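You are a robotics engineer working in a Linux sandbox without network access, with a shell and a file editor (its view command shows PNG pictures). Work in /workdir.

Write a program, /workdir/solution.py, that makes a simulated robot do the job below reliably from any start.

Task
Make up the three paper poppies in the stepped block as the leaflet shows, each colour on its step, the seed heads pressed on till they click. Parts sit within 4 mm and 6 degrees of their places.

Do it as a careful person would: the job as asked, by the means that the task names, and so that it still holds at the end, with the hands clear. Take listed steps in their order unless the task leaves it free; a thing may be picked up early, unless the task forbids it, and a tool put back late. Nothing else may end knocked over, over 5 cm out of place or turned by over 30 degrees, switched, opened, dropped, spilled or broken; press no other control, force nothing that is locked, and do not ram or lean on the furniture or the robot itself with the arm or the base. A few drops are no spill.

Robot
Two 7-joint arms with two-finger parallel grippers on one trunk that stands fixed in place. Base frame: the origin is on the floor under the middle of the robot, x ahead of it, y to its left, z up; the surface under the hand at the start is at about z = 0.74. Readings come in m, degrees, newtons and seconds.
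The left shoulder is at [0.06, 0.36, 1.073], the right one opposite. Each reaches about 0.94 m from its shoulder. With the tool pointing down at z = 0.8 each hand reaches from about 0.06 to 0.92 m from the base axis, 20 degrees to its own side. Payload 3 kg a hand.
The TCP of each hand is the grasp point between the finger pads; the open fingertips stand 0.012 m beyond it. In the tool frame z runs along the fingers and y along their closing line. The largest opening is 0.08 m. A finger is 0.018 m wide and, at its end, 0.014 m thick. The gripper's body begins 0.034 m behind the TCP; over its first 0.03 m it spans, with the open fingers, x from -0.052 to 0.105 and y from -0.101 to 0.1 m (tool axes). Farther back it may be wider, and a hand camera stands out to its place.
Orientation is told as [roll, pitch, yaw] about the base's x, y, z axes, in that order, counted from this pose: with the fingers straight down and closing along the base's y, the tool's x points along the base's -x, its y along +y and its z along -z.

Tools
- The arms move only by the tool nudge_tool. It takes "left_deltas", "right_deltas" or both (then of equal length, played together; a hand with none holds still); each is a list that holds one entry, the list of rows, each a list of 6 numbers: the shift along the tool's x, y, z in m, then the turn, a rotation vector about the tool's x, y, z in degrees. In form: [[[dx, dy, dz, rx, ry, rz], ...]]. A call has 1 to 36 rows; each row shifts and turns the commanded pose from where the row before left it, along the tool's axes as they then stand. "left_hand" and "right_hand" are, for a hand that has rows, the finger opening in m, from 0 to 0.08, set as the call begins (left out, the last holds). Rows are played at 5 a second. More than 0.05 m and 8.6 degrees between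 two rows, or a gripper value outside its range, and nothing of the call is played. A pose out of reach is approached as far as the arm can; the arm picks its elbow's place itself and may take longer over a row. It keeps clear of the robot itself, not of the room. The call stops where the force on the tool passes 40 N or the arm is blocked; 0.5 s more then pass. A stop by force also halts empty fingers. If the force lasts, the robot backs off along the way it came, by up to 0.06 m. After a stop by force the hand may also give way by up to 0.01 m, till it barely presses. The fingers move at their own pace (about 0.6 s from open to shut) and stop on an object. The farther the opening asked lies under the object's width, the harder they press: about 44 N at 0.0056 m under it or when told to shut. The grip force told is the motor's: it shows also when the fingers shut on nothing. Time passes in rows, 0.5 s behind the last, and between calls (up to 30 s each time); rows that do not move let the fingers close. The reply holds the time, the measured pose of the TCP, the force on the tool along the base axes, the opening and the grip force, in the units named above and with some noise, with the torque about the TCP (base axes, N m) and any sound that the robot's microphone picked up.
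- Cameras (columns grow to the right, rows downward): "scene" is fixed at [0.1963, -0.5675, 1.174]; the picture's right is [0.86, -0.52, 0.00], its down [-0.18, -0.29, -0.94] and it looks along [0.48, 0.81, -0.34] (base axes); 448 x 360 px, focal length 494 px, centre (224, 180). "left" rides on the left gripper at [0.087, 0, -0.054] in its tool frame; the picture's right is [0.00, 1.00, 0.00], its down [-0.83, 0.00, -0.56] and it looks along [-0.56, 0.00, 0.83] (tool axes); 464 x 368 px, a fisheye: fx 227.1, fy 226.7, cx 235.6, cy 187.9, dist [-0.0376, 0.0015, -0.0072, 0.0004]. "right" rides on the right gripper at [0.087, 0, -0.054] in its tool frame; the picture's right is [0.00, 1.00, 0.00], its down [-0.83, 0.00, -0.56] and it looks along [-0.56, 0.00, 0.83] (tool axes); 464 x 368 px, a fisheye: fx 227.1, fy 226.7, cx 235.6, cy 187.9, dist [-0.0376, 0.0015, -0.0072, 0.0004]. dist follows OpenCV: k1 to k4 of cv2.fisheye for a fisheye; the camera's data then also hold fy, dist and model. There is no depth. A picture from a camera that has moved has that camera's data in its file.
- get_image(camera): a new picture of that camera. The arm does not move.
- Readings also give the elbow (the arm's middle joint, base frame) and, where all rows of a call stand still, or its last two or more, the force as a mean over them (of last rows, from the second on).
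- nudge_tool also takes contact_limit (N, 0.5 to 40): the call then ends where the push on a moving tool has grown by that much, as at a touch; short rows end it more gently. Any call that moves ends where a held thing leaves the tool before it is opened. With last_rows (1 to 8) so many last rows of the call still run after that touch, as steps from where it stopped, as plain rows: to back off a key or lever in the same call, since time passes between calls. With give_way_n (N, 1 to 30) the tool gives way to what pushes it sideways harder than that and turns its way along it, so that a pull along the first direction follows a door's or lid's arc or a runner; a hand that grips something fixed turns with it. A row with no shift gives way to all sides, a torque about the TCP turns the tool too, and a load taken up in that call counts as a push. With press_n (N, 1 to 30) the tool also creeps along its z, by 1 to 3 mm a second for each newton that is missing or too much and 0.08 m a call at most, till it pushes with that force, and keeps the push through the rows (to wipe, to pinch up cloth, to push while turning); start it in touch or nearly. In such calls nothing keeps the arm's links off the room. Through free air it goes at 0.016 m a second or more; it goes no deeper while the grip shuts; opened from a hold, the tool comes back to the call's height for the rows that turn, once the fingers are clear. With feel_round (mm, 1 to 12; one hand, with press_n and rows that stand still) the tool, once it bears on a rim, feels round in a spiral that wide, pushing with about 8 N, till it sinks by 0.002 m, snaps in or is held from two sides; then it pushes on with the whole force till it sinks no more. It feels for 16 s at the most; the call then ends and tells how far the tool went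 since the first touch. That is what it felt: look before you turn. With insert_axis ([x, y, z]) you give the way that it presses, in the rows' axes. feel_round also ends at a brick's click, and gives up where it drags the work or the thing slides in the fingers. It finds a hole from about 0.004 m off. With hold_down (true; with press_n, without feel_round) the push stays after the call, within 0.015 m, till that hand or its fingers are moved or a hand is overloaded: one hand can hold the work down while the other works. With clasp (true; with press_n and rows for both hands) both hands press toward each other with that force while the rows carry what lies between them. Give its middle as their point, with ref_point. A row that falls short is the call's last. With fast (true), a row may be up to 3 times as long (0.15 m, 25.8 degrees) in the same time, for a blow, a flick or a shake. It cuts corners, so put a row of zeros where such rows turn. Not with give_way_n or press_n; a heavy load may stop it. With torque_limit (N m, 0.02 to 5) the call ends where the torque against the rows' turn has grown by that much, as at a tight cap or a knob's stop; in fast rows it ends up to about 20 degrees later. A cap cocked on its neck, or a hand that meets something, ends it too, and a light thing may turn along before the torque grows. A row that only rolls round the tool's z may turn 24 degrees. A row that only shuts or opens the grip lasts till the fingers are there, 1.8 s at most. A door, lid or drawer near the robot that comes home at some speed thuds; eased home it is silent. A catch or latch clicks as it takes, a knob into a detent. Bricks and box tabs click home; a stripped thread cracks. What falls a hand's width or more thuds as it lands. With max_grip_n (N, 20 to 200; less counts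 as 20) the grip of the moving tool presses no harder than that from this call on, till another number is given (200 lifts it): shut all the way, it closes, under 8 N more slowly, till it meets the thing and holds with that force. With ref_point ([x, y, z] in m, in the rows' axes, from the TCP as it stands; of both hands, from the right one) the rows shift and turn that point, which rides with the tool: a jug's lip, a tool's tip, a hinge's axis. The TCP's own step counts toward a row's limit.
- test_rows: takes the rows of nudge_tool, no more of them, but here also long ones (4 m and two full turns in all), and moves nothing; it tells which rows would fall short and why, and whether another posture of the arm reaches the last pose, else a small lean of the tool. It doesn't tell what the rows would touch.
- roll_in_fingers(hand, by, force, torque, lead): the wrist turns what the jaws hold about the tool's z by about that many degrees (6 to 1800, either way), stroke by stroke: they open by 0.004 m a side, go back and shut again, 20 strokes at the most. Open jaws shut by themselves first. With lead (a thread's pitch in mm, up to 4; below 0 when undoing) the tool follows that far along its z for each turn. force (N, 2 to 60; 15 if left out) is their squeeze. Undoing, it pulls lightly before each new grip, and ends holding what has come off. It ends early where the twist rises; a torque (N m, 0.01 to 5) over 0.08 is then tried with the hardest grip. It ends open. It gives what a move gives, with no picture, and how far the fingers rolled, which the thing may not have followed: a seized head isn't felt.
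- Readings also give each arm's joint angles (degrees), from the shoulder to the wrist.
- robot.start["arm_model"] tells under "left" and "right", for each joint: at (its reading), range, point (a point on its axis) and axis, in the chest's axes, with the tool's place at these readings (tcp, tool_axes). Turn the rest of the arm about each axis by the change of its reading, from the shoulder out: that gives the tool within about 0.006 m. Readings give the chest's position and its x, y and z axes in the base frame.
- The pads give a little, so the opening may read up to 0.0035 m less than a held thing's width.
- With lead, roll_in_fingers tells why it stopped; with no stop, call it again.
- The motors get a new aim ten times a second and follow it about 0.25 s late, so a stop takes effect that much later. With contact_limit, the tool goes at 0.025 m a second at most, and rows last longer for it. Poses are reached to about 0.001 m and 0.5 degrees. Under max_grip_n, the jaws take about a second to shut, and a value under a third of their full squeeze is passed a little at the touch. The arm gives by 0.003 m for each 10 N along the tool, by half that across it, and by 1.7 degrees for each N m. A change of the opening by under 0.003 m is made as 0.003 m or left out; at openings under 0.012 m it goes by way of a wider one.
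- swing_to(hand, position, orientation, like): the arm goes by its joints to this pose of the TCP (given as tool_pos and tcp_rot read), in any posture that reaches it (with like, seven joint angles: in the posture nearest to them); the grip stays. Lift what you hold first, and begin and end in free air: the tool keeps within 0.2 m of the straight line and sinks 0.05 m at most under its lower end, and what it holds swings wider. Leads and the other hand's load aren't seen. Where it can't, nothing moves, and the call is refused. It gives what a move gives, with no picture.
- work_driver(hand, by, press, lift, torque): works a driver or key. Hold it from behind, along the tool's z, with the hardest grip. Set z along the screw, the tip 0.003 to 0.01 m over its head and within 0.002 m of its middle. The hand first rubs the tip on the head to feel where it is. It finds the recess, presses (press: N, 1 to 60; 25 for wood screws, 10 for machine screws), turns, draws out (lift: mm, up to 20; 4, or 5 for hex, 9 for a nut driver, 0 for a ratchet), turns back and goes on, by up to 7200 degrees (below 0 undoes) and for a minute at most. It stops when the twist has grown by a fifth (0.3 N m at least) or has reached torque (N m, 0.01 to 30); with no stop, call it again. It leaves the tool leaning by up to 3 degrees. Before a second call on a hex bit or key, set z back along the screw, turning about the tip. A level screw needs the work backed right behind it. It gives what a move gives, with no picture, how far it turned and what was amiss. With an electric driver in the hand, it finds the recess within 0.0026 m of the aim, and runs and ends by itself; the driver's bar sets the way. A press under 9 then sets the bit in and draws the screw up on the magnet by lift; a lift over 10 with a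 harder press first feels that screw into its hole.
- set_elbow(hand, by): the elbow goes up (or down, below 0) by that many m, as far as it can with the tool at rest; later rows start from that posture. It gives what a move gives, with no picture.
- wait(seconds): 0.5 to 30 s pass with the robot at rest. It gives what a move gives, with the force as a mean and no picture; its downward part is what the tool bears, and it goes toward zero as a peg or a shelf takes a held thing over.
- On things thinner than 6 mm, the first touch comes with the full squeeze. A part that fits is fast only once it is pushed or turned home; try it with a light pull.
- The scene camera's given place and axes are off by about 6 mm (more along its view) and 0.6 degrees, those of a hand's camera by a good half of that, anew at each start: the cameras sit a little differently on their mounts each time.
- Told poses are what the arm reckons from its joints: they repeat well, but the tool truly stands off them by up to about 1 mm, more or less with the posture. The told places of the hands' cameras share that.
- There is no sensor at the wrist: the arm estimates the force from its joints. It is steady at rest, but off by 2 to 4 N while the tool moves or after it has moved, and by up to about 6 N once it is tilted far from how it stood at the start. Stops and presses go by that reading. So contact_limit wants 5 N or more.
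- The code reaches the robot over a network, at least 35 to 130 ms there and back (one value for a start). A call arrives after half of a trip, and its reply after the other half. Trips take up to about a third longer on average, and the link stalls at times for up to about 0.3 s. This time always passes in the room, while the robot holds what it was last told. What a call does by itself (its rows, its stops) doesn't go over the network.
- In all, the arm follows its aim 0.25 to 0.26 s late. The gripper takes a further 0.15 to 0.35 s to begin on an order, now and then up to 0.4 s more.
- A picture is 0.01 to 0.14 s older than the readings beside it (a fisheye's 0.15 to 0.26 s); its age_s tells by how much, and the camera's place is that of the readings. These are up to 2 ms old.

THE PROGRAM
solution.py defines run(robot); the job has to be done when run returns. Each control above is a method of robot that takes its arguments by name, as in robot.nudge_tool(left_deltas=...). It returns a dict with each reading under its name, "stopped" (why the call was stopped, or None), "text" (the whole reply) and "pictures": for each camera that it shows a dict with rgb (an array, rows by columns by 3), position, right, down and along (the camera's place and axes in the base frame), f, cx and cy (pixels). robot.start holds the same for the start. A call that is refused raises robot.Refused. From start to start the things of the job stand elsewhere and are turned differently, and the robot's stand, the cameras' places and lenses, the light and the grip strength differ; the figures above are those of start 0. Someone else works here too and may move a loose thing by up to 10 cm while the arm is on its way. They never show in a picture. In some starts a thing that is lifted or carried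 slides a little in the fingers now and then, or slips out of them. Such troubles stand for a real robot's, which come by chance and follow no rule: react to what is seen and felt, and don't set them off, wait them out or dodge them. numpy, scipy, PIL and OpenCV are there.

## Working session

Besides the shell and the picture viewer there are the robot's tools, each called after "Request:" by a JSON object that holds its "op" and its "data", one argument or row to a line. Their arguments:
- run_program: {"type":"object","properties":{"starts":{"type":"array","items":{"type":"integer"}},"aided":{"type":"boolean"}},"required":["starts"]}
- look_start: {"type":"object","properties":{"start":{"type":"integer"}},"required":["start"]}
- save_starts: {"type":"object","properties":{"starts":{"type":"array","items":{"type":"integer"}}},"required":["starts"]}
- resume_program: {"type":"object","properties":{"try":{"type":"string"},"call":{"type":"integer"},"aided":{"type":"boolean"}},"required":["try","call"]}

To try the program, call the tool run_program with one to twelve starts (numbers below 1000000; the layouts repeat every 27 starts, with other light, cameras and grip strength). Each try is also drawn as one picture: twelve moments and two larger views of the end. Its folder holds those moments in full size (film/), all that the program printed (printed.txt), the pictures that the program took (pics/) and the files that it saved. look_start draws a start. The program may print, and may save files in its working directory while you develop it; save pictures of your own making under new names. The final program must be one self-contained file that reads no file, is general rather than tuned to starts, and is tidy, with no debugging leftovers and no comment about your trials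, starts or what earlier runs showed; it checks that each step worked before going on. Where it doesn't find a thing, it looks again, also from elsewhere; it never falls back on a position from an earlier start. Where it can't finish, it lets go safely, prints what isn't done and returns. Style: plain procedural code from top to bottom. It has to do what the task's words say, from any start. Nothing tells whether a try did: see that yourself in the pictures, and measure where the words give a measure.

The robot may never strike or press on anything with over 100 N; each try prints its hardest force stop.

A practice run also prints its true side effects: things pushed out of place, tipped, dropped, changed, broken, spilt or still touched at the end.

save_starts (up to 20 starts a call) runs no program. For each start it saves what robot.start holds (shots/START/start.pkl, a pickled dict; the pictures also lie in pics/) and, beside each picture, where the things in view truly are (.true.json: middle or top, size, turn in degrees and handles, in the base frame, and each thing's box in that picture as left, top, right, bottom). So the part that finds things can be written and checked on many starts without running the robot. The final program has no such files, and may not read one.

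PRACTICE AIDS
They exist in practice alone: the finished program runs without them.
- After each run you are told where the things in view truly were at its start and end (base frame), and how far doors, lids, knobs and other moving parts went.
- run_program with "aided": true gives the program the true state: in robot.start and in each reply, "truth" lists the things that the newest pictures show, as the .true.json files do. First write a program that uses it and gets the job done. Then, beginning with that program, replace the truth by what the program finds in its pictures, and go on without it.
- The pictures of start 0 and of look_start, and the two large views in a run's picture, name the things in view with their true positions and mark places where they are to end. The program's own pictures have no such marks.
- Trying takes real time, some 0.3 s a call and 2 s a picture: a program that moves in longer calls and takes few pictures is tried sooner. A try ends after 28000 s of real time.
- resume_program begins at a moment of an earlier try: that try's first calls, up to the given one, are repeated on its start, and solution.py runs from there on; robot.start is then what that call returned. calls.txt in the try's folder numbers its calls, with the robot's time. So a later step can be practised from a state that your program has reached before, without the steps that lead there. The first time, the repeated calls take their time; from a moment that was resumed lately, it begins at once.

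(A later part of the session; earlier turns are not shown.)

```bash
cd /workdir; cat dev/p5.py
```

```text
# ---------------------------------------------------------------- the survey

SURVEY = {'left': [(0.42, 0.3, 0), (0.42, 0.55, 0), (0.74, 0.55, 0), (0.79, 0.42, 180), (0.78, 0.14, 180),
                   (0.7, 0.2, 0), (0.42, 0.08, 0)],
          'right': [(0.42, -0.15, 0), (0.6, 0.0, 0), (0.78, -0.12, 180), (0.74, -0.15, 0)]}
FOUND = 0.38


def in_hand(job):
    """The held part as a thing in the room, in a list that is empty if nothing is held."""
    held = job['held']
    return [{'kind': held['kind'], 'pose': tool(job, held['hand']) @ held['pose']}] if held else []


def look_round(job, shift, sideways):
    """Views from both hands all over the table; a hand that holds a part stays that much higher."""
    views = []
    for hand, places in SURVEY.items():
        park(job, OTHER[hand])
        held = job['held'] if job['held'] and job['held']['hand'] == hand else None
        lift = facts(held['kind'])['grip'] if held else 0
        shots = []
        for x, y, yaw in places:
            axes = tool_axes(-SIDE[hand] * (yaw + (90 - yaw) * sideways))
            travel(job, hand, frame([x + shift[0] - 0.5 * lift, y + shift[1], 1.05 + lift], axes))
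            shots.append((snapshot(job, hand), tool(job, hand), in_hand(job)))
        if hand not in job['mount']:
            pictures = [shot[0] for shot in shots]
            job['wood'][hand] = np.median(pictures[0]['rgb'][20:200, 90:380], (0, 1))
            job['mount'][hand], match = camera_mount(pictures, job['wood'][hand])
            if match < FOUND:
                job['mount'][hand] = CAMERA
        views += [hide_things(view_of(job, hand, picture, pose, opening_of(job, hand)), things)
                  for picture, pose, things in shots]
    return views


def still_needed(job):
    kinds = [kind for step in range(3) for kind in recipe(step)[len(job['built'][step]):]]
    for thing in in_hand(job):
        kinds.remove(thing['kind'])
    return kinds


def without_flowers(job, views):
    built = [thing for step in range(3) for thing in flower(job, step, job['built'][step])]
    return [hide_things(view, built) for view in views]


def find_block(job, views):
    """The block's pose, or None. It is looked for first where it was, since flowers hide much of it."""
    guesses = [pose for pose, _ in detect('block', views) if pose[0, 3] > 0.35]
    if 'block' in job:
        guesses = [job['block']] + [pose for pose in guesses if apart(pose, job['block']) < 0.15]
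    for guess in guesses:
        pose, match = fit_resting('block', guess, without_flowers({**job, 'block': guess}, nearest_views(views, guess)))
        if match > FOUND:
            return pose
    return None


def find_loose(job, views):
    views = without_flowers(job, views)
    needed, parts = still_needed(job), []
    for kind in dict.fromkeys(needed):
        found = []
        for pose, match in detect(kind, views, [part['pose'] for part in job['loose'] if part['kind'] == kind]):
            if match > FOUND and all(apart(pose, other) > 0.015 for other in found):
                found.append(pose)
        parts += [{'kind': kind, 'pose': pose} for pose in found[:needed.count(kind)]]
    return parts


def survey(job):
    """Finds the block, the loose parts and what else is in the way; looks from elsewhere while some are missing."""
    views = []
    for shift, sideways in (((0, 0), 0), ((-0.06, -0.05), 0.5), ((-0.03, 0.05), 1)):
        views += look_round(job, shift, sideways)
        block = find_block(job, views)
        if block is not None:
            job['block'] = block
            job['loose'] = find_loose(job, views)
            if len(job['loose']) == len(still_needed(job)):
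                break
    if block is None:
        raise Trouble('the block is not to be seen')
    job.setdefault('builder', 'left' if job['block'][1, 3] > 0 else 'right')
    stems = sorted((part['pose'][:3, 3] for part in job['loose'] if part['kind'] == 'stem'), key=lambda foot: foot[1])
    if len(stems) == 3:
        rack = frame([*stems[1][:2], TABLE], turn('z', heading(stems[2] - stems[0])))
        job['fixtures'] = [{'kind': 'rack', 'pose': rack}]
    job['unknown'] = unknown_things(views, things_there(job))
    job['bare'] = from_above(views, 'table', 0) > 0
    job['surveyed'] = True


# ---------------------------------------------------------------- taking parts up and setting them down

def close_look(part, views):
    """The pose of a loose part from close views."""
    kind, pose = part['kind'], part['pose']
    guesses = [pose]
    if len(views) == 1:
        guesses += resting_guesses(kind, middle(kind, pose)[:2], heading(pose[:3, 2 if kind == 'head' else 0]))
    found, match = max((fit_resting(kind, guess, views, 12) for guess in guesses), key=lambda tried: tried[1])
    if match < FOUND or np.linalg.norm(middle(kind, found) - middle(kind, pose)) > 0.015:
        raise Trouble(f'the {kind} is not where it was')
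    return found


def nearest_grasp(part, like, for_building):
    return min((pose for pose, _ in grasps(part, for_building)),
               key=lambda pose: np.linalg.norm(pose[:3, :3] - like[:3, :3]))


def holds(job):
    least, most = facts(job['held']['kind'])['holding']
    return least < opening_of(job, job['held']['hand']) < most


def check_hold(job):
    if not holds(job):
        raise Trouble(f"the {job['held']['kind']} is not in the hand")


def take_up(job, part, rated, for_building):
    """Takes a loose part with the first of the rated grasps that the arm reaches; the hand stays empty if none."""
    kind, how = part['kind'], facts(part['kind'])
    for _, hand, planned in rated[:12]:
        park(job, OTHER[hand])
        if in_reach(job, hand, planned):
            break
    else:
        return
    job['tried'].append(planned)
    travel(job, hand, shifted(planned, UP * 0.04), opening=how['free'], max_grip_n=how['force'])
    views = [look(job, hand)]
    part['pose'] = close_look(part, views)
    grasp = nearest_grasp(part, planned, for_building)
    if angle(grasp[:3, 1], planned[:3, 1]) > 20:
        return
    move(job, hand, shifted(grasp, UP * 0.034))
    if feel_to(job, hand, grasp) > 0.003:
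        raise Trouble(f'something is in the way at the {kind}')
    views.append(look(job, hand))
    part['pose'] = close_look(part, views)
    settle(job, hand, frame(nearest_grasp(part, grasp, for_building)[:3, 3], grasp[:3, :3]))
    width = set_fingers(job, hand, how['shut'], how['force'])
    if not how['holding'][0] < width < how['holding'][1]:
        set_fingers(job, hand, how['free'])
        raise Trouble(f'the fingers missed the {kind}')
    job['tried'].pop()
    job['loose'] = [other for other in job['loose'] if other is not part]
    job['held'] = {'kind': kind, 'hand': hand, 'pose': np.linalg.inv(tool(job, hand)) @ part['pose'],
                   'rested': part['pose'], 'taken_at': tool(job, hand), 'for_building': for_building}
    move(job, hand, shifted(tool(job, hand), UP * 0.04), step=0.01)
    check_hold(job)


def let_go(job, spot):
    """Lowers the held part till the tool is at this pose, and leaves it there."""
    hand, how = job['held']['hand'], facts(job['held']['kind'])
    park(job, OTHER[hand])
    travel(job, hand, shifted(spot, UP * 0.03))
    check_hold(job)
    if feel_to(job, hand, shifted(spot, UP * 0.001)) > 0.012:
        job['surveyed'] = False
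        raise Trouble('the spot is not free')
    set_fingers(job, hand, how['free'])
    job['held'] = None
    move(job, hand, shifted(spot, UP * 0.045), step=0.015)


def set_down(job):
    held = job['held']
    spot = free_spot(job, held['hand'], {'kind': held['kind'], 'pose': held['rested']}, held['pose'])
    let_go(job, spot)
    part = {'kind': held['kind'], 'pose': spot @ held['pose']}
    job['loose'].append(part)
    part['pose'] = close_look(part, [look(job, held['hand'])])


def relocate(job, part):
    job['moves'][part['kind']] += 1
    take_up(job, part, rated_grasps(job, part, surroundings(things_there(job, part)), False), False)
    if job['held']:
        set_down(job)


def make_room(job, kind):
    """Moves the parts to free spots that could not be taken up well where they lie."""
    for part in list(job['loose']):
        if job['moves'][part['kind']] < 6 and should_move(job, part, part['kind'] == kind):
            relocate(job, part)


def fetch(job, kind, step):
    """Takes up the handiest part of a kind for building; if none can be taken so, moves one."""
    choices = [(part, building_grasps(job, part, step)) for part in job['loose'] if part['kind'] == kind]
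    if not choices:
        raise Trouble(f'no {kind} is to be seen')
    choices.sort(key=lambda choice: -choice[1][0][0] if choice[1] else np.inf)
    for part, rated in choices:
        pose = part['pose']
        take_up(job, part, rated, True)
        if job['held'] or part['pose'] is not pose:
            return
    if kind != 'stem':
        relocate(job, choices[0][0])


# ---------------------------------------------------------------- building

PLANTED = [(lathe((4.3, 24), (4.3, 112)), 'green'), *SHAPES['stem'][1:]]
SPIRAL = np.array([turn('z', 137.5 * k) @ [0.65 * (k % 16) ** 0.5, 0, 0] for k in range(48)])


def tipped(a, b):
    """The least rotation that brings direction a to direction b."""
    return Rotation.align_vectors([b], [a])[0].as_matrix()


def squared(kind, pose):
    """A part's pose in the hand once the pads have centred it."""
    point = carry(pose, UP * facts(kind)['grip'])
    return frame(point * [1, 0, 1], tipped(pose[:3, 2], pose[:3, 2] * [1, 0, 1])) @ frame(-point) @ pose


def measure_hold(job, views, slide=1):
    """Fits the held part in the hand's own axes: it may have slid, swung or spun between the pads."""
    held = job['held']
    kind = held['kind']
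    views = [{**view, 'pose': job['mount'][held['hand']]} for view in without_flowers(job, views)]
    last, shape = squared(kind, held['pose']), SHAPES[kind]
    if kind.startswith('small'):
        squeeze = np.eye(3) - 0.1 * np.outer(last[1, :3], last[1, :3])
        shape = [(points @ squeeze, colour) for points, colour in shape]
    grip = frame(carry(last, UP * facts(kind)['grip']))
    spins = (0,) if kind in ('stem', 'head') else (-10, 0, 10)
    twist = np.array([0.3, 1.5, max(spins) / 2])
    pose, match = fit(shape, last, views, np.array([0.3, 0.3, slide]), twist, about=grip, reach=10)
    if match < 0.5:
        guesses = [grip @ frame([0, 0, drop], turn('zy', [spin, swing])) @ np.linalg.inv(grip) @ last
                   for drop in (0, 0.004, 0.008) for swing in (-8, 0, 8) for spin in spins]
        other, better = best_fit(shape, guesses, views, np.array([1, 0.3, 2]), 2 * twist, about=grip)
        if better > match + 0.25:
            pose, match = other, better
    if match < 0.3:
        raise Trouble(f'the {kind} does not sit in the hand as it should')
    held['pose'] = pose


def hand_over(job):
    """The other hand holds the head by its black end; the builder takes it by the top."""
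    taker = job['builder']
    giver = OTHER[taker]
    park(job, taker)
    travel(job, giver, frame((0.45, 0, 1.0), tool_axes(-90 * SIDE[giver], -45)))
    check_hold(job)
    measure_hold(job, [look(job, giver)])
    head = in_hand(job)[0]['pose']
    axes = tool_axes(-90 * SIDE[taker], -45)
    grasp = frame(carry(head, HEAD_TO_PRESS[:3, 3]), tipped(axes[:, 2], -head[:3, 2]) @ axes)
    views = []
    for aside in (-0.02, 0.02):
        move(job, taker, grasp @ frame([0, aside, -0.045]), opening=0.034)
        views.append(look(job, taker))
    head, match = fit(SHAPES['head'][1:], head, views, 2, 0.5, about=grasp, reach=10)
    if match < 0.3:
        raise Trouble('the head is not seen in the other hand')
    grasp = frame(carry(head, HEAD_TO_PRESS[:3, 3]), grasp[:3, :3])
    settle(job, taker, grasp @ frame([0, 0, -0.018]))
    if feel_to(job, taker, grasp) > 0.003 or not 0.013 < set_fingers(job, taker, 0, 200) < 0.02:
        set_fingers(job, taker, 0.034)
        move(job, taker, grasp @ frame([0, 0, -0.08]), step=0.02)
        raise Trouble('the fingers missed the head')
    job['held'].update(hand=taker, pose=np.linalg.inv(tool(job, taker)) @ head)
    set_fingers(job, giver, 0.034)
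    move(job, taker, grasp @ frame([0, 0, -0.08]), step=0.02)
    check_hold(job)
    park(job, giver)


def find_mouth(job, step, views):
    """Where the next part has to enter: the step's hole, or the tip of the stem that stands in it."""
    built = job['built'][step]
    if not built:
        block, match = fit_resting('block', job['block'], views)
        if match > FOUND:
            job['block'] = block
            hole = frame(carry(block, HOLES[step]))
            pose, match = fit([(lathe((4.7, 0)), 'hole')], hole, views, np.array([1, 1, 0.3]), 0, reach=4)
        point = np.zeros(3)
    elif len(built) < 3:
        shape = PLANTED + [(carry(frame(UP * 0.05), SHAPES['collar'][0][0]), 'green')] * (len(built) - 1)
        pose, match = fit(shape, seat_of(job, 'stem', step), views, np.array([1.5, 1.5, 0.4]), np.array([1, 1, 0]))
        point = UP * PARTS['collar']['meets']
    else:
        guesses = [seat_of(job, built[2], step, spin=spin) for spin in (0, 24, 48)]
        pose, match = best_fit(SHAPES[built[2]][:-1], guesses, views, np.array([3, 3, 0.4]), np.array([1, 1, 20]),
                               about=frame(seat_of(job, 'head', step, 'meets')[:3, 3]))
        point = UP * (PARTS['large']['meets'] - PARTS['large']['seat'])
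    if match < 0.4:
        job['surveyed'] = False
        raise Trouble(f'the {COLOURS[step]} flower is not where it was')
    return carry(pose, point)


def press_home(job, hand, top):
    """Presses a head on with the shut fingertips, in small steps till it clicks, and eases off."""
    touch = frame(top + UP * 0.012, tool(job, hand)[:3, :3])
    set_fingers(job, hand, 0)
    move(job, hand, shifted(touch, UP * 0.02))
    settle(job, hand, shifted(touch, UP * 0.003))
    resting = job['reply'][hand + '_contact_force'][2]
    job['heard'].clear()

    def push(by):
        pose = tool(job, hand)
        goal = shifted(pose, [*(top[:2] - pose[:2, 3]) / 2, -by])
        play(job, hand, rows_through(hand, [pose, goal], 0.0015) + STILL * 2)
        job['aim'][hand] = tool(job, hand)
        return job['reply'][hand + '_contact_force'][2] - resting

    for _ in range(20):
        force = push(0.002)
        if job['heard'] or force > 34 or tool(job, hand)[2, 3] < touch[2, 3] - 0.008:
            break
    for _ in range(8):
        if force > 2:
            force = push(-0.004)
    move(job, hand, shifted(touch, UP * 0.035), step=0.01, opening=0.03)
    return any('snap' in sound or 'click' in sound for sound in job['heard'])


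def turn_leaves(job, step):
    """Turns a collar that is on its stem the way the leaflet shows: a touch may have spun it in the fingers."""
    hand = job['held']['hand']
    collar = in_hand(job)[0]['pose']
    miss = (heading(seat_of(job, 'collar', step)[:3, 0]) - heading(collar[:3, 0]) + 90) % 180 - 90
    if abs(miss) > 1.5:
        move(job, hand, frame(collar[:3, 3], turn('z', miss)) @ frame(-collar[:3, 3]) @ job['aim'][hand])


def check_seated(job, kind, step):
    """Makes sure from pictures that a part sits on its stem; a small cup is hidden by the large one."""
    kind, hand = recipe(step)[2] if kind.startswith('small') else kind, job['builder']
    shape = {'stem': PLANTED, 'head': SHAPES['head'][1:]}.get(kind, SHAPES[kind])
    seat, above = seat_of(job, kind, step), job['aim'][hand]
    guesses = [seat_of(job, kind, step, spin=spin) for spin in ((0, 24, 48) if 'large' in kind else (0,))]
    for aside in (0, -0.025, 0.025):
        if aside:
            move(job, hand, above @ frame([0, aside, 0]))
        pose, match = best_fit(shape, guesses, [look(job, hand)], np.array([2, 2, 2]), np.array([2, 2, 15]))
        if match > 0.4 and np.linalg.norm(pose[:3, 3] - seat[:3, 3]) < 0.006 and angle(pose[:3, 2], UP) < 8:
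            return
    raise Trouble(f'the {kind} does not sit on the {COLOURS[step]} flower')


def sight(job, step, entry, slide):
    """Measures the held part and finds its mouth, from two places over it."""
    held = job['held']
    hand = held['hand']
    over = shifted(entry, UP * 0.026) @ np.linalg.inv(squared(held['kind'], held['pose']))
    views = []
    for aside in (-0.025, 0.025):
        go = travel if apart(tool(job, hand), over) > 0.03 or tool(job, hand)[2, 3] > CRUISE - 0.01 else move
        go(job, hand, over @ frame([0, aside, 0]))
        views.append(look(job, hand))
    check_hold(job)
    measure_hold(job, views, slide)
    return find_mouth(job, step, [hide_things(view, [{**held, 'pose': view['tool'] @ held['pose']}]) for view in views])


def foot(job):
    return in_hand(job)[0]['pose'][:3, 3]


def steer(job, point):
    """Shifts the held part's foot to a point; that may take a few goes, since the wrist sticks a little."""
    hand = job['held']['hand']
    for _ in range(3):
        if np.linalg.norm((point - foot(job)) * [1, 1, 0.3]) > 0.35 * MM:
            move(job, hand, shifted(job['aim'][hand], point - foot(job)), step=0.01)


def slip_on(job, mouth, offsets):
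    """Tries to lower the held part from over its mouth to where it is let go; returns whether it got there.

    At the tight place it is only pushed 4 mm on, which the arm's give turns into a light tap if it is off.
    The tap tells the foot's true height, and the next one is made at the next offset.
    """
    held = job['held']
    hand, how = held['hand'], facts(held['kind'])
    tight, end = (mouth + UP * (how[place] - how['meets']) for place in ('tight', 'let_go'))

    def lower_to(height):
        feel_to(job, hand, shifted(job['aim'][hand], UP * (height - foot(job)[2])))
        return foot(job)[2] - height < 0.004

    if how['tight'] < how['meets'] and not lower_to(tight[2] + 0.003):
        return False
    for offset in offsets:
        steer(job, tight + offset + UP * 0.003)
        over = job['aim'][hand]
        pushed = shifted(over, UP * (tight[2] - 0.004 - foot(job)[2]))
        stopped = play(job, hand, rows_through(hand, [over, pushed], 0.002) + STILL * 2)
        job['aim'][hand] = tool(job, hand) if stopped else pushed
        if foot(job)[2] < tight[2] - 0.002 and lower_to(end[2]):
            return True
        early = foot(job)[2] - tight[2]
        if stopped or not holds(job) or not -0.005 < early < 0.008:
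            break
        held['pose'] = shifted(held['pose'], -early * UP @ tool(job, hand)[:3, :3])
        move(job, hand, shifted(over, UP * early), step=0.01)
    return False


def put_on(job, step):
    held = job['held']
    kind, hand, how = held['kind'], held['hand'], facts(held['kind'])
    rating, spin = best_spin(job, kind, step, held['pose'], surroundings(things_there(job, but_step=step)))
    if rating == -np.inf:
        held['for_building'] = kind in ('stem', 'head')
        raise Trouble(f'the hand cannot bring the {kind} to its place')
    entry, (rounds, taps) = seat_of(job, kind, step, 'meets', spin), how['taps']
    park(job, OTHER[hand])
    for k in range(rounds):
        mouth = sight(job, step, entry, 0.3 if k else 1)
        over = frame(mouth + UP * 0.003, entry[:3, :3]) @ np.linalg.inv(held['pose'])
        move(job, hand, shifted(over, UP * 0.015))
        move(job, hand, over, step=0.01)
        if slip_on(job, mouth, how['play'] * SPIRAL[k * taps:][:taps]):
            break
        move(job, hand, shifted(tool(job, hand), UP * (mouth[2] + 0.02 - foot(job)[2])), step=0.01)
    else:
        held['for_building'] = kind in ('stem', 'head')
        raise Trouble(f'the {kind} does not go on')
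    check_hold(job)
    if len(job['built'][step]) < 3:
        measure_hold(job, [look(job, hand)])
        if np.linalg.norm((foot(job) - mouth)[:2]) > 0.006:
            raise Trouble(f'the {kind} went past its place')
    if kind == 'collar':
        turn_leaves(job, step)
    set_fingers(job, hand, how['loose'])
    job['held'] = None
    move(job, hand, shifted(tool(job, hand), UP * 0.045), step=0.01)
    check_seated(job, kind, step)
    job['built'][step].append(kind)
    if kind == 'head':
        top = mouth + UP * (0.0305 + how['seat'] + 0.0015 - how['meets'])
        if not any(press_home(job, hand, top) for _ in range(2)):
            job['undone'].append(f'the head of the {COLOURS[step]} flower did not click')


def add_part(job, kind, step, ahead):
    if not job['surveyed']:
        survey(job)
    if job['held'] and not job['held']['for_building']:
        set_down(job)
    for _ in range(3):
        if not job['held'] and ahead:
            make_room(job, kind)
        if not job['held']:
            fetch(job, kind, step)
    if not job['held']:
        raise Trouble(f'no hand can get at the {kind}')
    if job['held']['hand'] != job['builder']:
        hand_over(job)
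    put_on(job, step)


def recover(job):
    """Lifts the hands clear after a trouble. With nothing in hand, the table has to be looked over anew."""
    for hand in SIDE:
        head_for(job, hand, [aloft(tool(job, hand))], 0.015)
    if job['held'] and not holds(job):
        job['held'] = None
    if not job['held']:
        job['surveyed'] = False


def build(job, kind, step):
    """Adds a part, with new attempts after troubles; returns whether it is on."""
    for attempt in range(6):
        try:
            add_part(job, kind, step, attempt < 3)
            return True
        except (Trouble, job['robot'].Refused) as trouble:
            print(f'{kind}: {trouble}')
            recover(job)
            if kind in job['built'][step]:
                job['undone'].append(f'the {kind} of the {COLOURS[step]} flower may not be home')
                return True
    return False


def clear_away(job):
    """Puts back what is still held, and takes the hands out of the way."""
    try:
        if job['held']:
            let_go(job, job['held']['taken_at'])
        for hand in SIDE:
            park(job, hand)
    except (Trouble, job['robot'].Refused) as trouble:
        job['undone'].append(f'the hands are not clear: {trouble}')


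def run(robot):
    job = {'robot': robot, 'reply': robot.start, 'heard': [], 'mount': {}, 'wood': {}, 'surveyed': False,
           'loose': [], 'fixtures': [], 'unknown': [], 'tried': [], 'held': None, 'moves': Counter(),
           'built': [[], [], []], 'undone': []}
    job['aim'] = {hand: tool(job, hand) for hand in SIDE}
    for layer, step in ((layer, step) for layer in range(5) for step in (2, 1, 0)):
        kind = recipe(step)[layer]
        if not build(job, kind, step):
            job['undone'].append(f'the {kind} of the {COLOURS[step]} flower is not on, nor what comes after it')
            break
    clear_away(job)
    print('Not done: ' + '; '.join(job['undone']) if job['undone'] else 'The three poppies are made up.')
```

```bash
cd /workdir; cat dev/p2.py; cat dev/dbg.py
```

```text
# ---------------------------------------------------------------- pictures

def project(view, points):
    """Pixels of world points in a fisheye view."""
    x, y, z = np.moveaxis((points - view['pose'][:3, 3]) @ view['pose'][:3, :3], -1, 0)
    r = np.hypot(x, y) + 1e-9
    t = np.minimum(np.arctan2(r, z), 1.4)
    scale = t * np.polyval([*view['dist'][::-1], 1], t * t) / r
    return np.stack([view['cx'] + view['f'] * x * scale, view['cy'] + view['fy'] * y * scale], -1)


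def sample(image, pixels, nearest=False):
    pixels = pixels.astype(np.float32)
    return cv2.remap(image, pixels[..., 0], pixels[..., 1], cv2.INTER_NEAREST if nearest else cv2.INTER_LINEAR)


def chroma(rgb):
    r, g, b = np.moveaxis(rgb / rgb.sum(-1, keepdims=True), -1, 0)
    return (r - g) / 2 ** 0.5, (r + g - 2 * b) / 6 ** 0.5


def colour_masks(rgb):
    """Masks by colour, of a picture that is scaled to make the table white."""
    x, y = chroma(rgb + 0.01)
    strength, hue = np.hypot(x, y), np.degrees(np.arctan2(y, x))
    light = rgb.mean(-1)
    masks = {
        'green': (strength > 0.075) & ((hue > 135) | (hue < -165)),
        'orange': (strength > 0.17) & (hue > 40) & (hue < 71),
        'yellow': (strength > 0.11) & (hue >= 71) & (hue < 105),
        'pink': (strength > 0.11) & (hue > -40) & (hue < 10),
        'pale': (x < -0.027) & (x > -0.1) & (abs(y) < 0.045),
        'table': (abs(x) < 0.03) & (abs(y) < 0.045) & (light > 0.5),
    }
    around = [cv2.morphologyEx(light, cv2.MORPH_CLOSE, np.ones((n, n), np.uint8)) for n in (21, 51)]
    masks['hole'] = light < 0.75 * around[0]
    masks['dark'] = (light < 0.6 * around[1]) & (strength < 0.2) & ~masks['green'] & ((y < -0.03) | (light < 0.3))
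    masks['grey'] = (y < -0.045) & (abs(x + 0.02) < 0.05) & ~masks['dark']
    masks['table'] = cv2.erode((masks['table'] & ~masks['hole']).astype(np.uint8), np.ones((5, 5), np.uint8))
    return {name: mask.astype(np.uint8) for name, mask in masks.items()}


def make_view(picture, pose, wood):
    """A picture made ready for fitting; pose is the camera's, wood the table's colour in that camera."""
    view = {key: picture[key] for key in ('f', 'fy', 'cx', 'cy', 'dist')}
    view['pose'] = pose
    rgb = cv2.GaussianBlur(picture['rgb'].astype(np.float32), (0, 0), 0.8)
    rows, columns = np.indices(rgb.shape[:2])
    view['open'] = ((np.hypot(columns - view['cx'], rows - view['cy']) < view['f'] * 0.97)
                    & (rows > 1) & (rows < rgb.shape[0] - 2)).astype(np.uint8)
    on_table = (np.hypot(*chroma(rgb / wood + 0.01)) < 0.04) & (view['open'] > 0)
    view['rgb'] = rgb / np.median(rgb[on_table], 0) if on_table.sum() > 5000 else rgb / wood
    view.update(colour_masks(view['rgb']))
    return view


def hide(view, pieces, pose):
    """The view without what these convex pieces cover."""
    mask = view['open'].copy()
    for piece in pieces:
        hull = cv2.convexHull(project(view, carry(pose, piece)).round().astype(np.int32))
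        cv2.fillConvexPoly(mask, hull, 0)
        cv2.polylines(mask, [hull], True, 0, 5)
    return {**view, 'open': mask}


def hide_things(view, things):
    for thing in things:
        view = hide(view, [points for points, _ in SHAPES[thing['kind']]], thing['pose'])
    return view


def outline(shape, pose, view):
    """Points on a thing's outline as the camera sees it, their outward normals and their colours."""
    eye = view['pose'][:3, 3]
    pieces = [(carry(pose, points), colour) for points, colour in shape]
    axis = unit(np.vstack([points for points, _ in pieces]).mean(0) - eye)
    across = unit(np.cross(axis, view['pose'][:3, 1]))
    basis = np.array([across, np.cross(axis, across)]).T

    def flat(points):
        return view['f'] * ((points - eye) @ basis) / np.maximum((points - eye) @ axis, 0.01)[:, None]

    hulls = []
    for points, _ in pieces:
        ring = points[cv2.convexHull(flat(points).astype(np.float32), returnPoints=False)[:, 0]]
        hulls.append((ring, unit(np.cross(np.roll(ring, -1, 0) - ring, ring - eye))))
    found = []
    for k, (ring, normals) in enumerate(hulls):
        ring = np.vstack([ring, ring[:1]])
        run = np.r_[0, np.cumsum(np.linalg.norm(np.diff(flat(ring), axis=0), axis=1))]
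        at = np.linspace(0, run[-1], int(np.clip(run[-1] / 2, 12, 200)), endpoint=False)
        points = np.stack([np.interp(at, run, ring[:, i]) for i in range(3)], 1)
        free = np.full(len(at), pieces[k][1] is not None)
        for j, (_, sides) in enumerate(hulls):
            if j != k and 'hole' not in (pieces[j][1], pieces[k][1]):
                free &= (unit(points - eye) @ sides.T).max(1) > (1e-4 if j < k else -1e-4)
        found.append((points[free], normals[np.searchsorted(run, at[free], 'right') - 1],
                      np.full(free.sum(), pieces[k][1], object)))
    return [np.concatenate(column) for column in zip(*found)]


def edges(shape, pose, view, reach):
    """How many pixels outward the picture's edge lies from each visible outline point (nan: none in reach)."""
    points, normals, colours = outline(shape, pose, view)
    seen = sample(view['open'], project(view, points[None]), True)[0] > 0 if len(points) else []
    points, normals, colours = points[seen], normals[seen], colours[seen]
    pixel = np.linalg.norm(points - view['pose'][:3, 3], axis=1) / view['f']
    if not len(points):
        return points, normals, pixel, np.zeros(0)
    steps = np.arange(-reach - 2.25, reach + 2.5, 0.5)
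    lines = project(view, points[:, None] + (normals * pixel[:, None])[:, None] * steps[:, None])
    inside = np.zeros(lines.shape[:2], bool)
    for colour in set(colours):
        inside[colours == colour] = sample(view[colour], lines[colours == colour], True)
    middles = steps[:-1] + 0.25
    leaves = inside[:, :-1] & ~inside[:, 1:] & (abs(middles) <= reach) & (sample(view['open'], lines, True)[:, 1:] > 0)
    offset = middles[np.where(leaves, abs(middles), 99).argmin(1)]
    sharpness = (np.diff(sample(view['rgb'], lines), axis=1) ** 2).sum(-1) ** 2 + 1e-12
    for _ in range(3):
        weight = sharpness * np.exp(-0.5 * ((middles - offset[:, None]) / 1.3) ** 2)
        offset = weight @ middles / weight.sum(1)
    return points, normals / pixel[:, None], pixel, np.where(leaves.any(1), offset, np.nan)


def fit(shape, guess, views, shift, twist, about=None, reach=8):
    """Moves a guessed pose till the thing's outline lies on the pictures' edges.

    shift (mm) and twist (degrees) tell how unsure the guess is, along the axes and round the origin of `about`.
    Returns the pose and the share of the visible outline that matches.
    """
    if not views:
        return guess, 0
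    about = frame(guess[:3, 3]) if about is None else about
    doubt = np.r_[np.ones(3) * shift * MM, np.radians(np.ones(3) * twist)] + 1e-7
    change, pose = np.zeros(6), guess
    for span in (reach, reach, reach, reach / 2, reach / 2, 3, 3, 2.5, 2.5):
        points, normals, _, offset = map(np.concatenate, zip(*(edges(shape, pose, view, max(span, 2.5))
                                                               for view in views)))
        good = np.isfinite(offset)
        slope = np.hstack([normals @ about[:3, :3],
                           np.cross(points - about[:3, 3], normals) @ about[:3, :3]])[good] * doubt
        step = np.zeros(6)
        for _ in range(3):
            weight = 1 / (1 + ((offset[good] - slope @ step) / max(span / 3, 0.8)) ** 2) ** 2
            step = np.linalg.solve((slope.T * weight) @ slope + np.eye(6), (slope.T * weight) @ offset[good] - change)
        change += step
        motion = change * doubt
        pose = about @ frame(motion[:3], Rotation.from_rotvec(motion[3:]).as_matrix()) @ np.linalg.inv(about) @ guess
    return pose, (abs(offset[good]) < 1.5).sum() / max(len(offset), 15)


def best_fit(shape, guesses, views, shift, twist, **options):
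    return max((fit(shape, guess, views, shift, twist, **options) for guess in guesses), key=lambda found: found[1])


def camera_mount(pictures, wood):
    """Where a hand's camera truly sits on the tool, from where the open finger pads show."""
    views = [make_view(picture, CAMERA, wood) for picture in pictures]
    about = frame(CAMERA[:3, 3])
    guesses = [frame(CAMERA[:3, :3] @ [x, y, 0]) for x in (-0.004, 0.004) for y in (-0.004, 0.004)]
    pads, _ = best_fit(pad_shape(0.08), guesses, views[:2], 4, 0.1, about=about, reach=16)
    pads, match = fit(pad_shape(0.08), pads, views, 4, 0.1, about=about, reach=4)
    return np.linalg.inv(pads) @ CAMERA, match


# ---------------------------------------------------------------- finding things

CELL = 0.003
GRID = np.stack(np.meshgrid(np.arange(0.2, 1.1, CELL), np.arange(-0.5, 0.9, CELL), indexing='ij'), -1)


def from_above(views, colour, height):
    """For each cell of a level plane: the share of the views, nearer ones first, that show the colour there."""
    points = np.dstack([GRID, np.full(GRID.shape[:2], TABLE + height)])
    total, weights = 0, 1e-6
    for view in views:
        pixels = project(view, points)
        weight = sample(view['open'], pixels, True) / ((points - view['pose'][:3, 3]) ** 2).sum(-1) ** 2
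        total, weights = total + weight * sample(view[colour], pixels, True), weights + weight
    return total / weights


def patches(mask, least, most):
    """Middle and long direction of each patch of the grid whose area in square cm lies in this range."""
    count, labels, stats, _ = cv2.connectedComponentsWithStats(mask.astype(np.uint8))
    for k in range(1, count):
        if least <= stats[k, cv2.CC_STAT_AREA] * (100 * CELL) ** 2 <= most:
            cells = GRID[labels == k]
            yield cells.mean(0), heading(np.linalg.svd(cells - cells.mean(0), full_matrices=False)[2][0])


def nearest_views(views, pose, count=3):
    showing = [view for view in views if sample(view['open'], project(view, pose[None, None, :3, 3]), True).any()]
    return sorted(showing, key=lambda view: np.linalg.norm(view['pose'][:3, 3] - pose[:3, 3]))[:count]


def middle(kind, pose):
    return carry(pose, [0, 0, 0.0155 if kind == 'head' else 0])


def fit_resting(kind, guess, views, reach=8):
    """Fits a thing that rests on the table, or a stem in the rack: it can only be shifted along it and turned."""
    if kind == 'stem':
        return fit(SHAPES[kind], guess, views, np.array([4, 4, 0.5]), np.array([0.5, 0.5, 0]), reach=reach)
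    return fit(SHAPES[kind], guess, views, np.array([6, 6, 0.3]), np.array([0, 0, 25]),
               about=frame(middle(kind, guess)), reach=reach)


def resting_guesses(kind, place, direction):
    if kind == 'stem':
        return [frame([*place, TABLE + 0.006])]
    if kind == 'head':
        return [frame([*place, TABLE + 0.009], turn('yz', [90, direction + yaw])) @ frame([0, 0, -0.0155])
                for yaw in range(0, 360, 60)]
    yaws = {'block': (0, 180), 'collar': (0,)}.get(kind, (0, 24, 48))
    return [frame([*place, TABLE], turn('z', direction + yaw)) for yaw in yaws]


def detect(kind, views, known=()):
    """All things of a kind that these views show at rest, as (pose, match), the best match first.

    They are looked for where their colour shows, and at the known poses.
    """
    colour, heights, least, most = {
        'block': ('grey', [0.03], 120, 420), 'stem': ('green', np.arange(0.035, 0.116, 0.016), 0.05, 6),
        'collar': ('green', [0.012], 3, 40), 'head': ('pale', [0.012], 0.5, 9),
        'large': (kind[6:], [0.02], 25, 110), 'small': (kind[6:], [0.018], 8, 45)}[kind.split()[0]]
    share = np.mean([from_above(views, colour, height) for height in heights], 0)
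    shown = (share > 0.5) & (GRID[..., 0] > 0.3)
    if kind == 'stem':
        share = cv2.GaussianBlur(share, (0, 0), 1)
        shown &= share == cv2.dilate(share, np.ones((9, 9), np.uint8))
    found = []
    for guesses in [[pose] for pose in known] + [resting_guesses(kind, *patch) for patch in patches(shown, least, most)]:
        near = nearest_views(views, shifted(guesses[0], UP * np.mean(heights)))
        best = max((fit_resting(kind, guess, near, 6) for guess in guesses), key=lambda tried: tried[1])
        found.append(fit_resting(kind, best[0], near, 6))
    return sorted(found, key=lambda thing: -thing[1])




# ================================================================ DEV ONLY
import pickle, time, sys
np.set_printoptions(precision=1, suppress=True, linewidth=200)
LOG = open('log.txt', 'w'); DBG = {'n': 0, 'truth': None, 'calls': 0}
def log(*a):
    print(*a, file=LOG); LOG.flush()
def wrap(name, before=None, after=None):
    f = globals()[name]
    def g(*a, **k):
        if before: before(*a, **k)
        r = f(*a, **k)
        if after: after(r, *a, **k)
        return r
    globals()[name] = g
def tkind(t):
    n = t['name']
    return n.replace(' petal cup', '') if 'cup' in n else n.split()[-1]
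def snapshot(job, hand):
    r = job['robot'].get_image(camera=hand); p = r['pictures'][hand]
    DBG['n'] += 1; DBG['truth'] = r.get('truth')
    st = {k: v for k, v in job['reply'].items() if k not in ('pictures', 'truth')}
    keep = {k: v for k, v in job.items() if k in ('mount', 'wood', 'held', 'built', 'block', 'loose', 'fixtures', 'builder')}
    pickle.dump({'pic': p, 'truth': r.get('truth'), 'state': st, 'hand': hand, 'job': keep, 'why': [f.name for f in __import__('traceback').extract_stack()][-5:]}, open('p%03d.pkl' % DBG['n'], 'wb'))
    log('  pic', DBG['n'], hand)
    return p
def vs(kind, pose):
    if not DBG['truth']: return ''
    c = carry(pose, UP * {'stem': .0685, 'collar': .011, 'head': .0155, 'large': .0145, 'small': .0135}.get(kind.split()[0], .027))
    ts = [t for t in DBG['truth'] if tkind(t) == kind]
    if not ts: return 'no truth'
    t = min(ts, key=lambda t: np.linalg.norm(c - t['centre']))
    ax = pose[:3, 2] if kind == 'head' else pose[:3, 0]
    return f"est-true {(c - t['centre']) * 1000} tilt {angle(pose[:3, 2], UP):.1f}/{t['tilt']} yaw {heading(ax):.0f}/{t['yaw']}"
def a_play(r, job, hand, rows, opening=None, **o):
    DBG['calls'] += 1
    rp = job['reply']
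    ex = [l for l in rp['text'].split('\n') if not l.startswith(('left_', 'right_', 'chest', 'time_s', 'pictures', 'left joints', 'right joints', 'stopped in'))]
    log(f"    t={rp['time_s']:.0f} {hand[0]} n={len(rows)} {[f.name for f in __import__('traceback').extract_stack() if f.name not in ('g','head_for','a_play')][-1]}", np.array(rp[hand + '_tool_pos']) * 1000, rp[hand + '_tcp_rot'], 'F', rp[hand + '_contact_force'], 'op', rp[hand + '_opening'], (r or '')[:110], ex or '')
wrap('play', after=a_play)
def a_fit(r, *a, **k): DBG['match'] = r[1]
wrap('fit', after=a_fit); wrap('best_fit', after=a_fit); wrap('fit_resting', after=a_fit)
def a_rest(r, *a, **k): DBG['best'] = max(DBG.get('best', 0), r[1])
wrap('fit_resting', after=a_rest)
wrap('close_look', lambda *a: DBG.update(best=0), after=lambda r, part, views: log(f"  close {part['kind']} v{len(views)} m{max(DBG['match'], DBG['best']):.2f} moved {(r[:3, 3] - part['pose'][:3, 3]) * 1000}", vs(part['kind'], r)))
def b_hold(job, views, *a): DBG['h0'] = squared(job['held']['kind'], job['held']['pose'])
def a_hold(r, job, views, *a):
    h = job['held']; d = h['pose'][:3, 3] - DBG['h0'][:3, 3]
    log(f"  hold {h['kind']} m{DBG['match']:.2f} at {h['pose'][:3, 3] * 1000} change {d * 1000} {angle(h['pose'][:3, 2], DBG['h0'][:3, 2]):.1f}deg", vs(h['kind'], tool(job, h['hand']) @ h['pose']))
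wrap('measure_hold', b_hold, a_hold)
wrap('find_mouth', after=lambda r, job, step, views: log(f"  mouth m{DBG['match']:.2f} {r * 1000} off nominal {(r - seat_of(job, job['held']['kind'], step, 'meets')[:3, 3]) * 1000}"))
wrap('check_seated', after=lambda r, job, kind, step: log(f"  seated m{DBG['match']:.2f}", kind, vs(kind, seat_of(job, kind, step))))
def b_slip(job, mouth, offsets): DBG['taps'] = 0
def a_steer(r, job, point): DBG['taps'] = DBG.get('taps', 0) + 1; DBG['off'] = (foot(job) - point) * 1000
wrap('steer', after=a_steer)
wrap('slip_on', b_slip, lambda r, job, mouth, offsets: log('  probe', job['held']['kind'].split()[0], r, 'taps', DBG['taps'], 'off', offsets[min(DBG['taps'], len(offsets)) - 1][:2] * 1000, 'err', DBG['off'], 'z %.1f' % ((foot(job)[2] - mouth[2]) * 1000)))
wrap('take_up', lambda job, part, rated, b: log(f"TAKE {part['kind']} at {part['pose'][:3, 3] * 1000} build={b}", [(round(float(r), 1), h[0], round(heading(p[:3, 1]) - 90), round(angle(p[:3, 2], -UP))) for r, h, p in rated[:3]]))
wrap('put_on', lambda job, step: log('PUT', job['held']['kind'], step, 'call', DBG['calls']))
wrap('set_down', lambda job: log('DOWN', job['held']['kind']))
wrap('hand_over', lambda job: log('OVER'))
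wrap('feel_to', after=lambda r, job, hand, goal: log(f'  feel short {(tool(job, hand)[:3, 3] - goal[:3, 3]) * 1000}'))
wrap('survey', lambda job: log('SURVEY'), lambda r, job: log('SURVEYED', len(job['loose']), 'of', len(still_needed(job)), [np.round((job['mount'][h] - CAMERA)[:3, 3] * 1000, 1) for h in SIDE]))
_init = Trouble.__init__
Trouble.__init__ = lambda self, m: (log('TROUBLE', m, 'match', DBG.get('match')), _init(self, m))[1]
wrap('run', after=lambda r, robot: print('cpu', round(time.process_time()), 'pics', DBG['n'], 'calls', DBG['calls']))


wrap('press_home', after=lambda r, job, *a: log('  pressed', r, job['heard']))
def resumed(robot):
    job = {'robot': robot, 'reply': robot.start, 'heard': [], 'unknown': [], 'tried': [], 'moves': Counter(), 'undone': [], 'surveyed': True,
           'bare': np.ones(GRID.shape[:2], bool)}
    job.update(pickle.loads(JOB))
    job['unknown'] = [np.zeros(GRID.shape[:2], np.float32)] * 3
    job['aim'] = {hand: tool(job, hand) for hand in SIDE}
    return job
def tr(kinds, near=None):
    return [(tkind(t), tuple(int(round(c * 1000)) for c in t['centre']), int(t['yaw']), t['tilt']) for t in DBG['truth']
            if tkind(t).startswith(kinds) and (near is None or np.linalg.norm(t['centre'][:2] - near[:2]) < .05)]
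```

Request:
{"op": "resume_program", "data": {
  "try": "029_start76",
  "call": 384,
  "aided": true
}}

```text
start 76: the program ran to its end; ended at 771 s after 82 calls; force stops 0; side effects: none; picture: runs/030_start76/film.png
truly, at the start (base frame, m): stepped block middle [0.667, 0.28, 0.767], turned -90.0 degrees; poppy stem middle [0.808, 0.047, 0.814], turned -85.0 degrees; leaf collar middle [0.405, 0.313, 0.751], turned -100.0 degrees; large orange petal cup middle [0.672, 0.022, 0.754], turned -171.0 degrees; small orange petal cup middle [0.532, 0.354, 0.753], turned 159.0 degrees; poppy stem middle [0.812, -0.005, 0.814], turned -85.0 degrees; leaf collar middle [0.378, 0.091, 0.751], turned -86.0 degrees; large yellow petal cup middle [0.446, 0.51, 0.754], turned -113.0 degrees; small yellow petal cup middle [0.528, 0.237, 0.753], turned 130.0 degrees; poppy stem middle [0.816, -0.056, 0.814], turned -85.0 degrees; leaf collar middle [0.526, 0.144, 0.751], turned 34.0 degrees; large pink petal cup middle [0.77, 0.392, 0.754], turned -15.0 degrees; small pink petal cup middle [0.791, 0.295, 0.753], turned -173.0 degrees; seed head middle [0.665, -0.092, 0.749], turned 138.0 degrees; seed head middle [0.573, -0.079, 0.749], turned -66.0 degrees; seed head middle [0.806, -0.132, 0.749], turned 116.0 degrees
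truly, at the end (base frame, m): stepped block middle [0.667, 0.28, 0.767], turned -90.0 degrees; poppy stem middle [0.668, 0.186, 0.814], turned -85.0 degrees; leaf collar middle [0.668, 0.279, 0.819], turned -141.0 degrees; large orange petal cup middle [0.667, 0.374, 0.896], turned -130.0 degrees; small orange petal cup middle [0.532, 0.354, 0.753], turned 159.0 degrees; poppy stem middle [0.667, 0.28, 0.826], turned -71.0 degrees; leaf collar middle [0.668, 0.186, 0.807], turned -69.0 degrees; large yellow petal cup middle [0.667, 0.28, 0.884], turned -130.0 degrees; small yellow petal cup middle [0.528, 0.237, 0.753], turned 130.0 degrees; poppy stem middle [0.667, 0.374, 0.838], turned -72.0 degrees; leaf collar middle [0.667, 0.374, 0.831], turned 124.0 degrees; large pink petal cup middle [0.668, 0.186, 0.872], turned -57.0 degrees; small pink petal cup middle [0.537, 0.023, 0.753], turned 156.0 degrees; seed head middle [0.465, -0.089, 0.749], turned 164.0 degrees; seed head middle [0.573, -0.079, 0.749], turned -66.0 degrees; seed head middle [0.417, -0.212, 0.749], turned 125.0 degrees
0 18 0.021 miss 0.8 w 0.0168 0.0168 (0.0, [-0.3, 0.6, 1.5]) [('small pink', (537, 27, 794), 140, 0)] [535.9  27.9 809.1]
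    released None [0.7, -0.4, 2.6] 0.0066
45 18 0.021 miss 0.6 w 0.0168 0.0168 (0.0, [0.3, -0.8, 0.7]) [('small pink', (538, 27, 794), 136, 0)] [537.7  27.4 809.3]
    released None [-0.7, -0.3, 1.6] 0.007
0 15 0.019 miss 0.5 w 0.0143 0.0143 (0.1, [0.4, -0.4, 1.3]) [('small pink', (538, 26, 794), 145, 0)] [537.1  26.8 807.3]
    released None [0.2, -0.4, 1.8] 0.0073
45 15 0.019 miss 0.7 w 0.0147 0.0147 (0.0, [0.2, 0.2, 1.9]) [('small pink', (538, 25, 794), 148, 0)] [537.9  25.1 806.3]
    released None [-0.1, -0.4, 1.3] 0.0095
0 21 0.023 miss 0.9 w 0.0189 0.0192 (0.1, [0.1, 0.5, 1.6]) [('small pink', (538, 25, 794), 146, 0)] [538.2  24.7 812.8]
    released None [-0.5, -0.4, 2.0] 0.008
45 21 0.023 miss 0.8 w 0.0189 0.0189 (0.1, [0.1, -0.1, 1.1]) [('small pink', (538, 25, 794), 149, 0)] [538.   25.2 812.1]
    released None [0.4, -0.2, 1.5] 0.008
45 18 0.023 miss 0.4 w 0.0175 0.0175 (0.0, [0.2, -0.8, 2.3]) [('small pink', (538, 24, 794), 149, 0)] [537.2  24.8 809.9]
    released None [1.1, 0.5, 2.1] 0.0073
```

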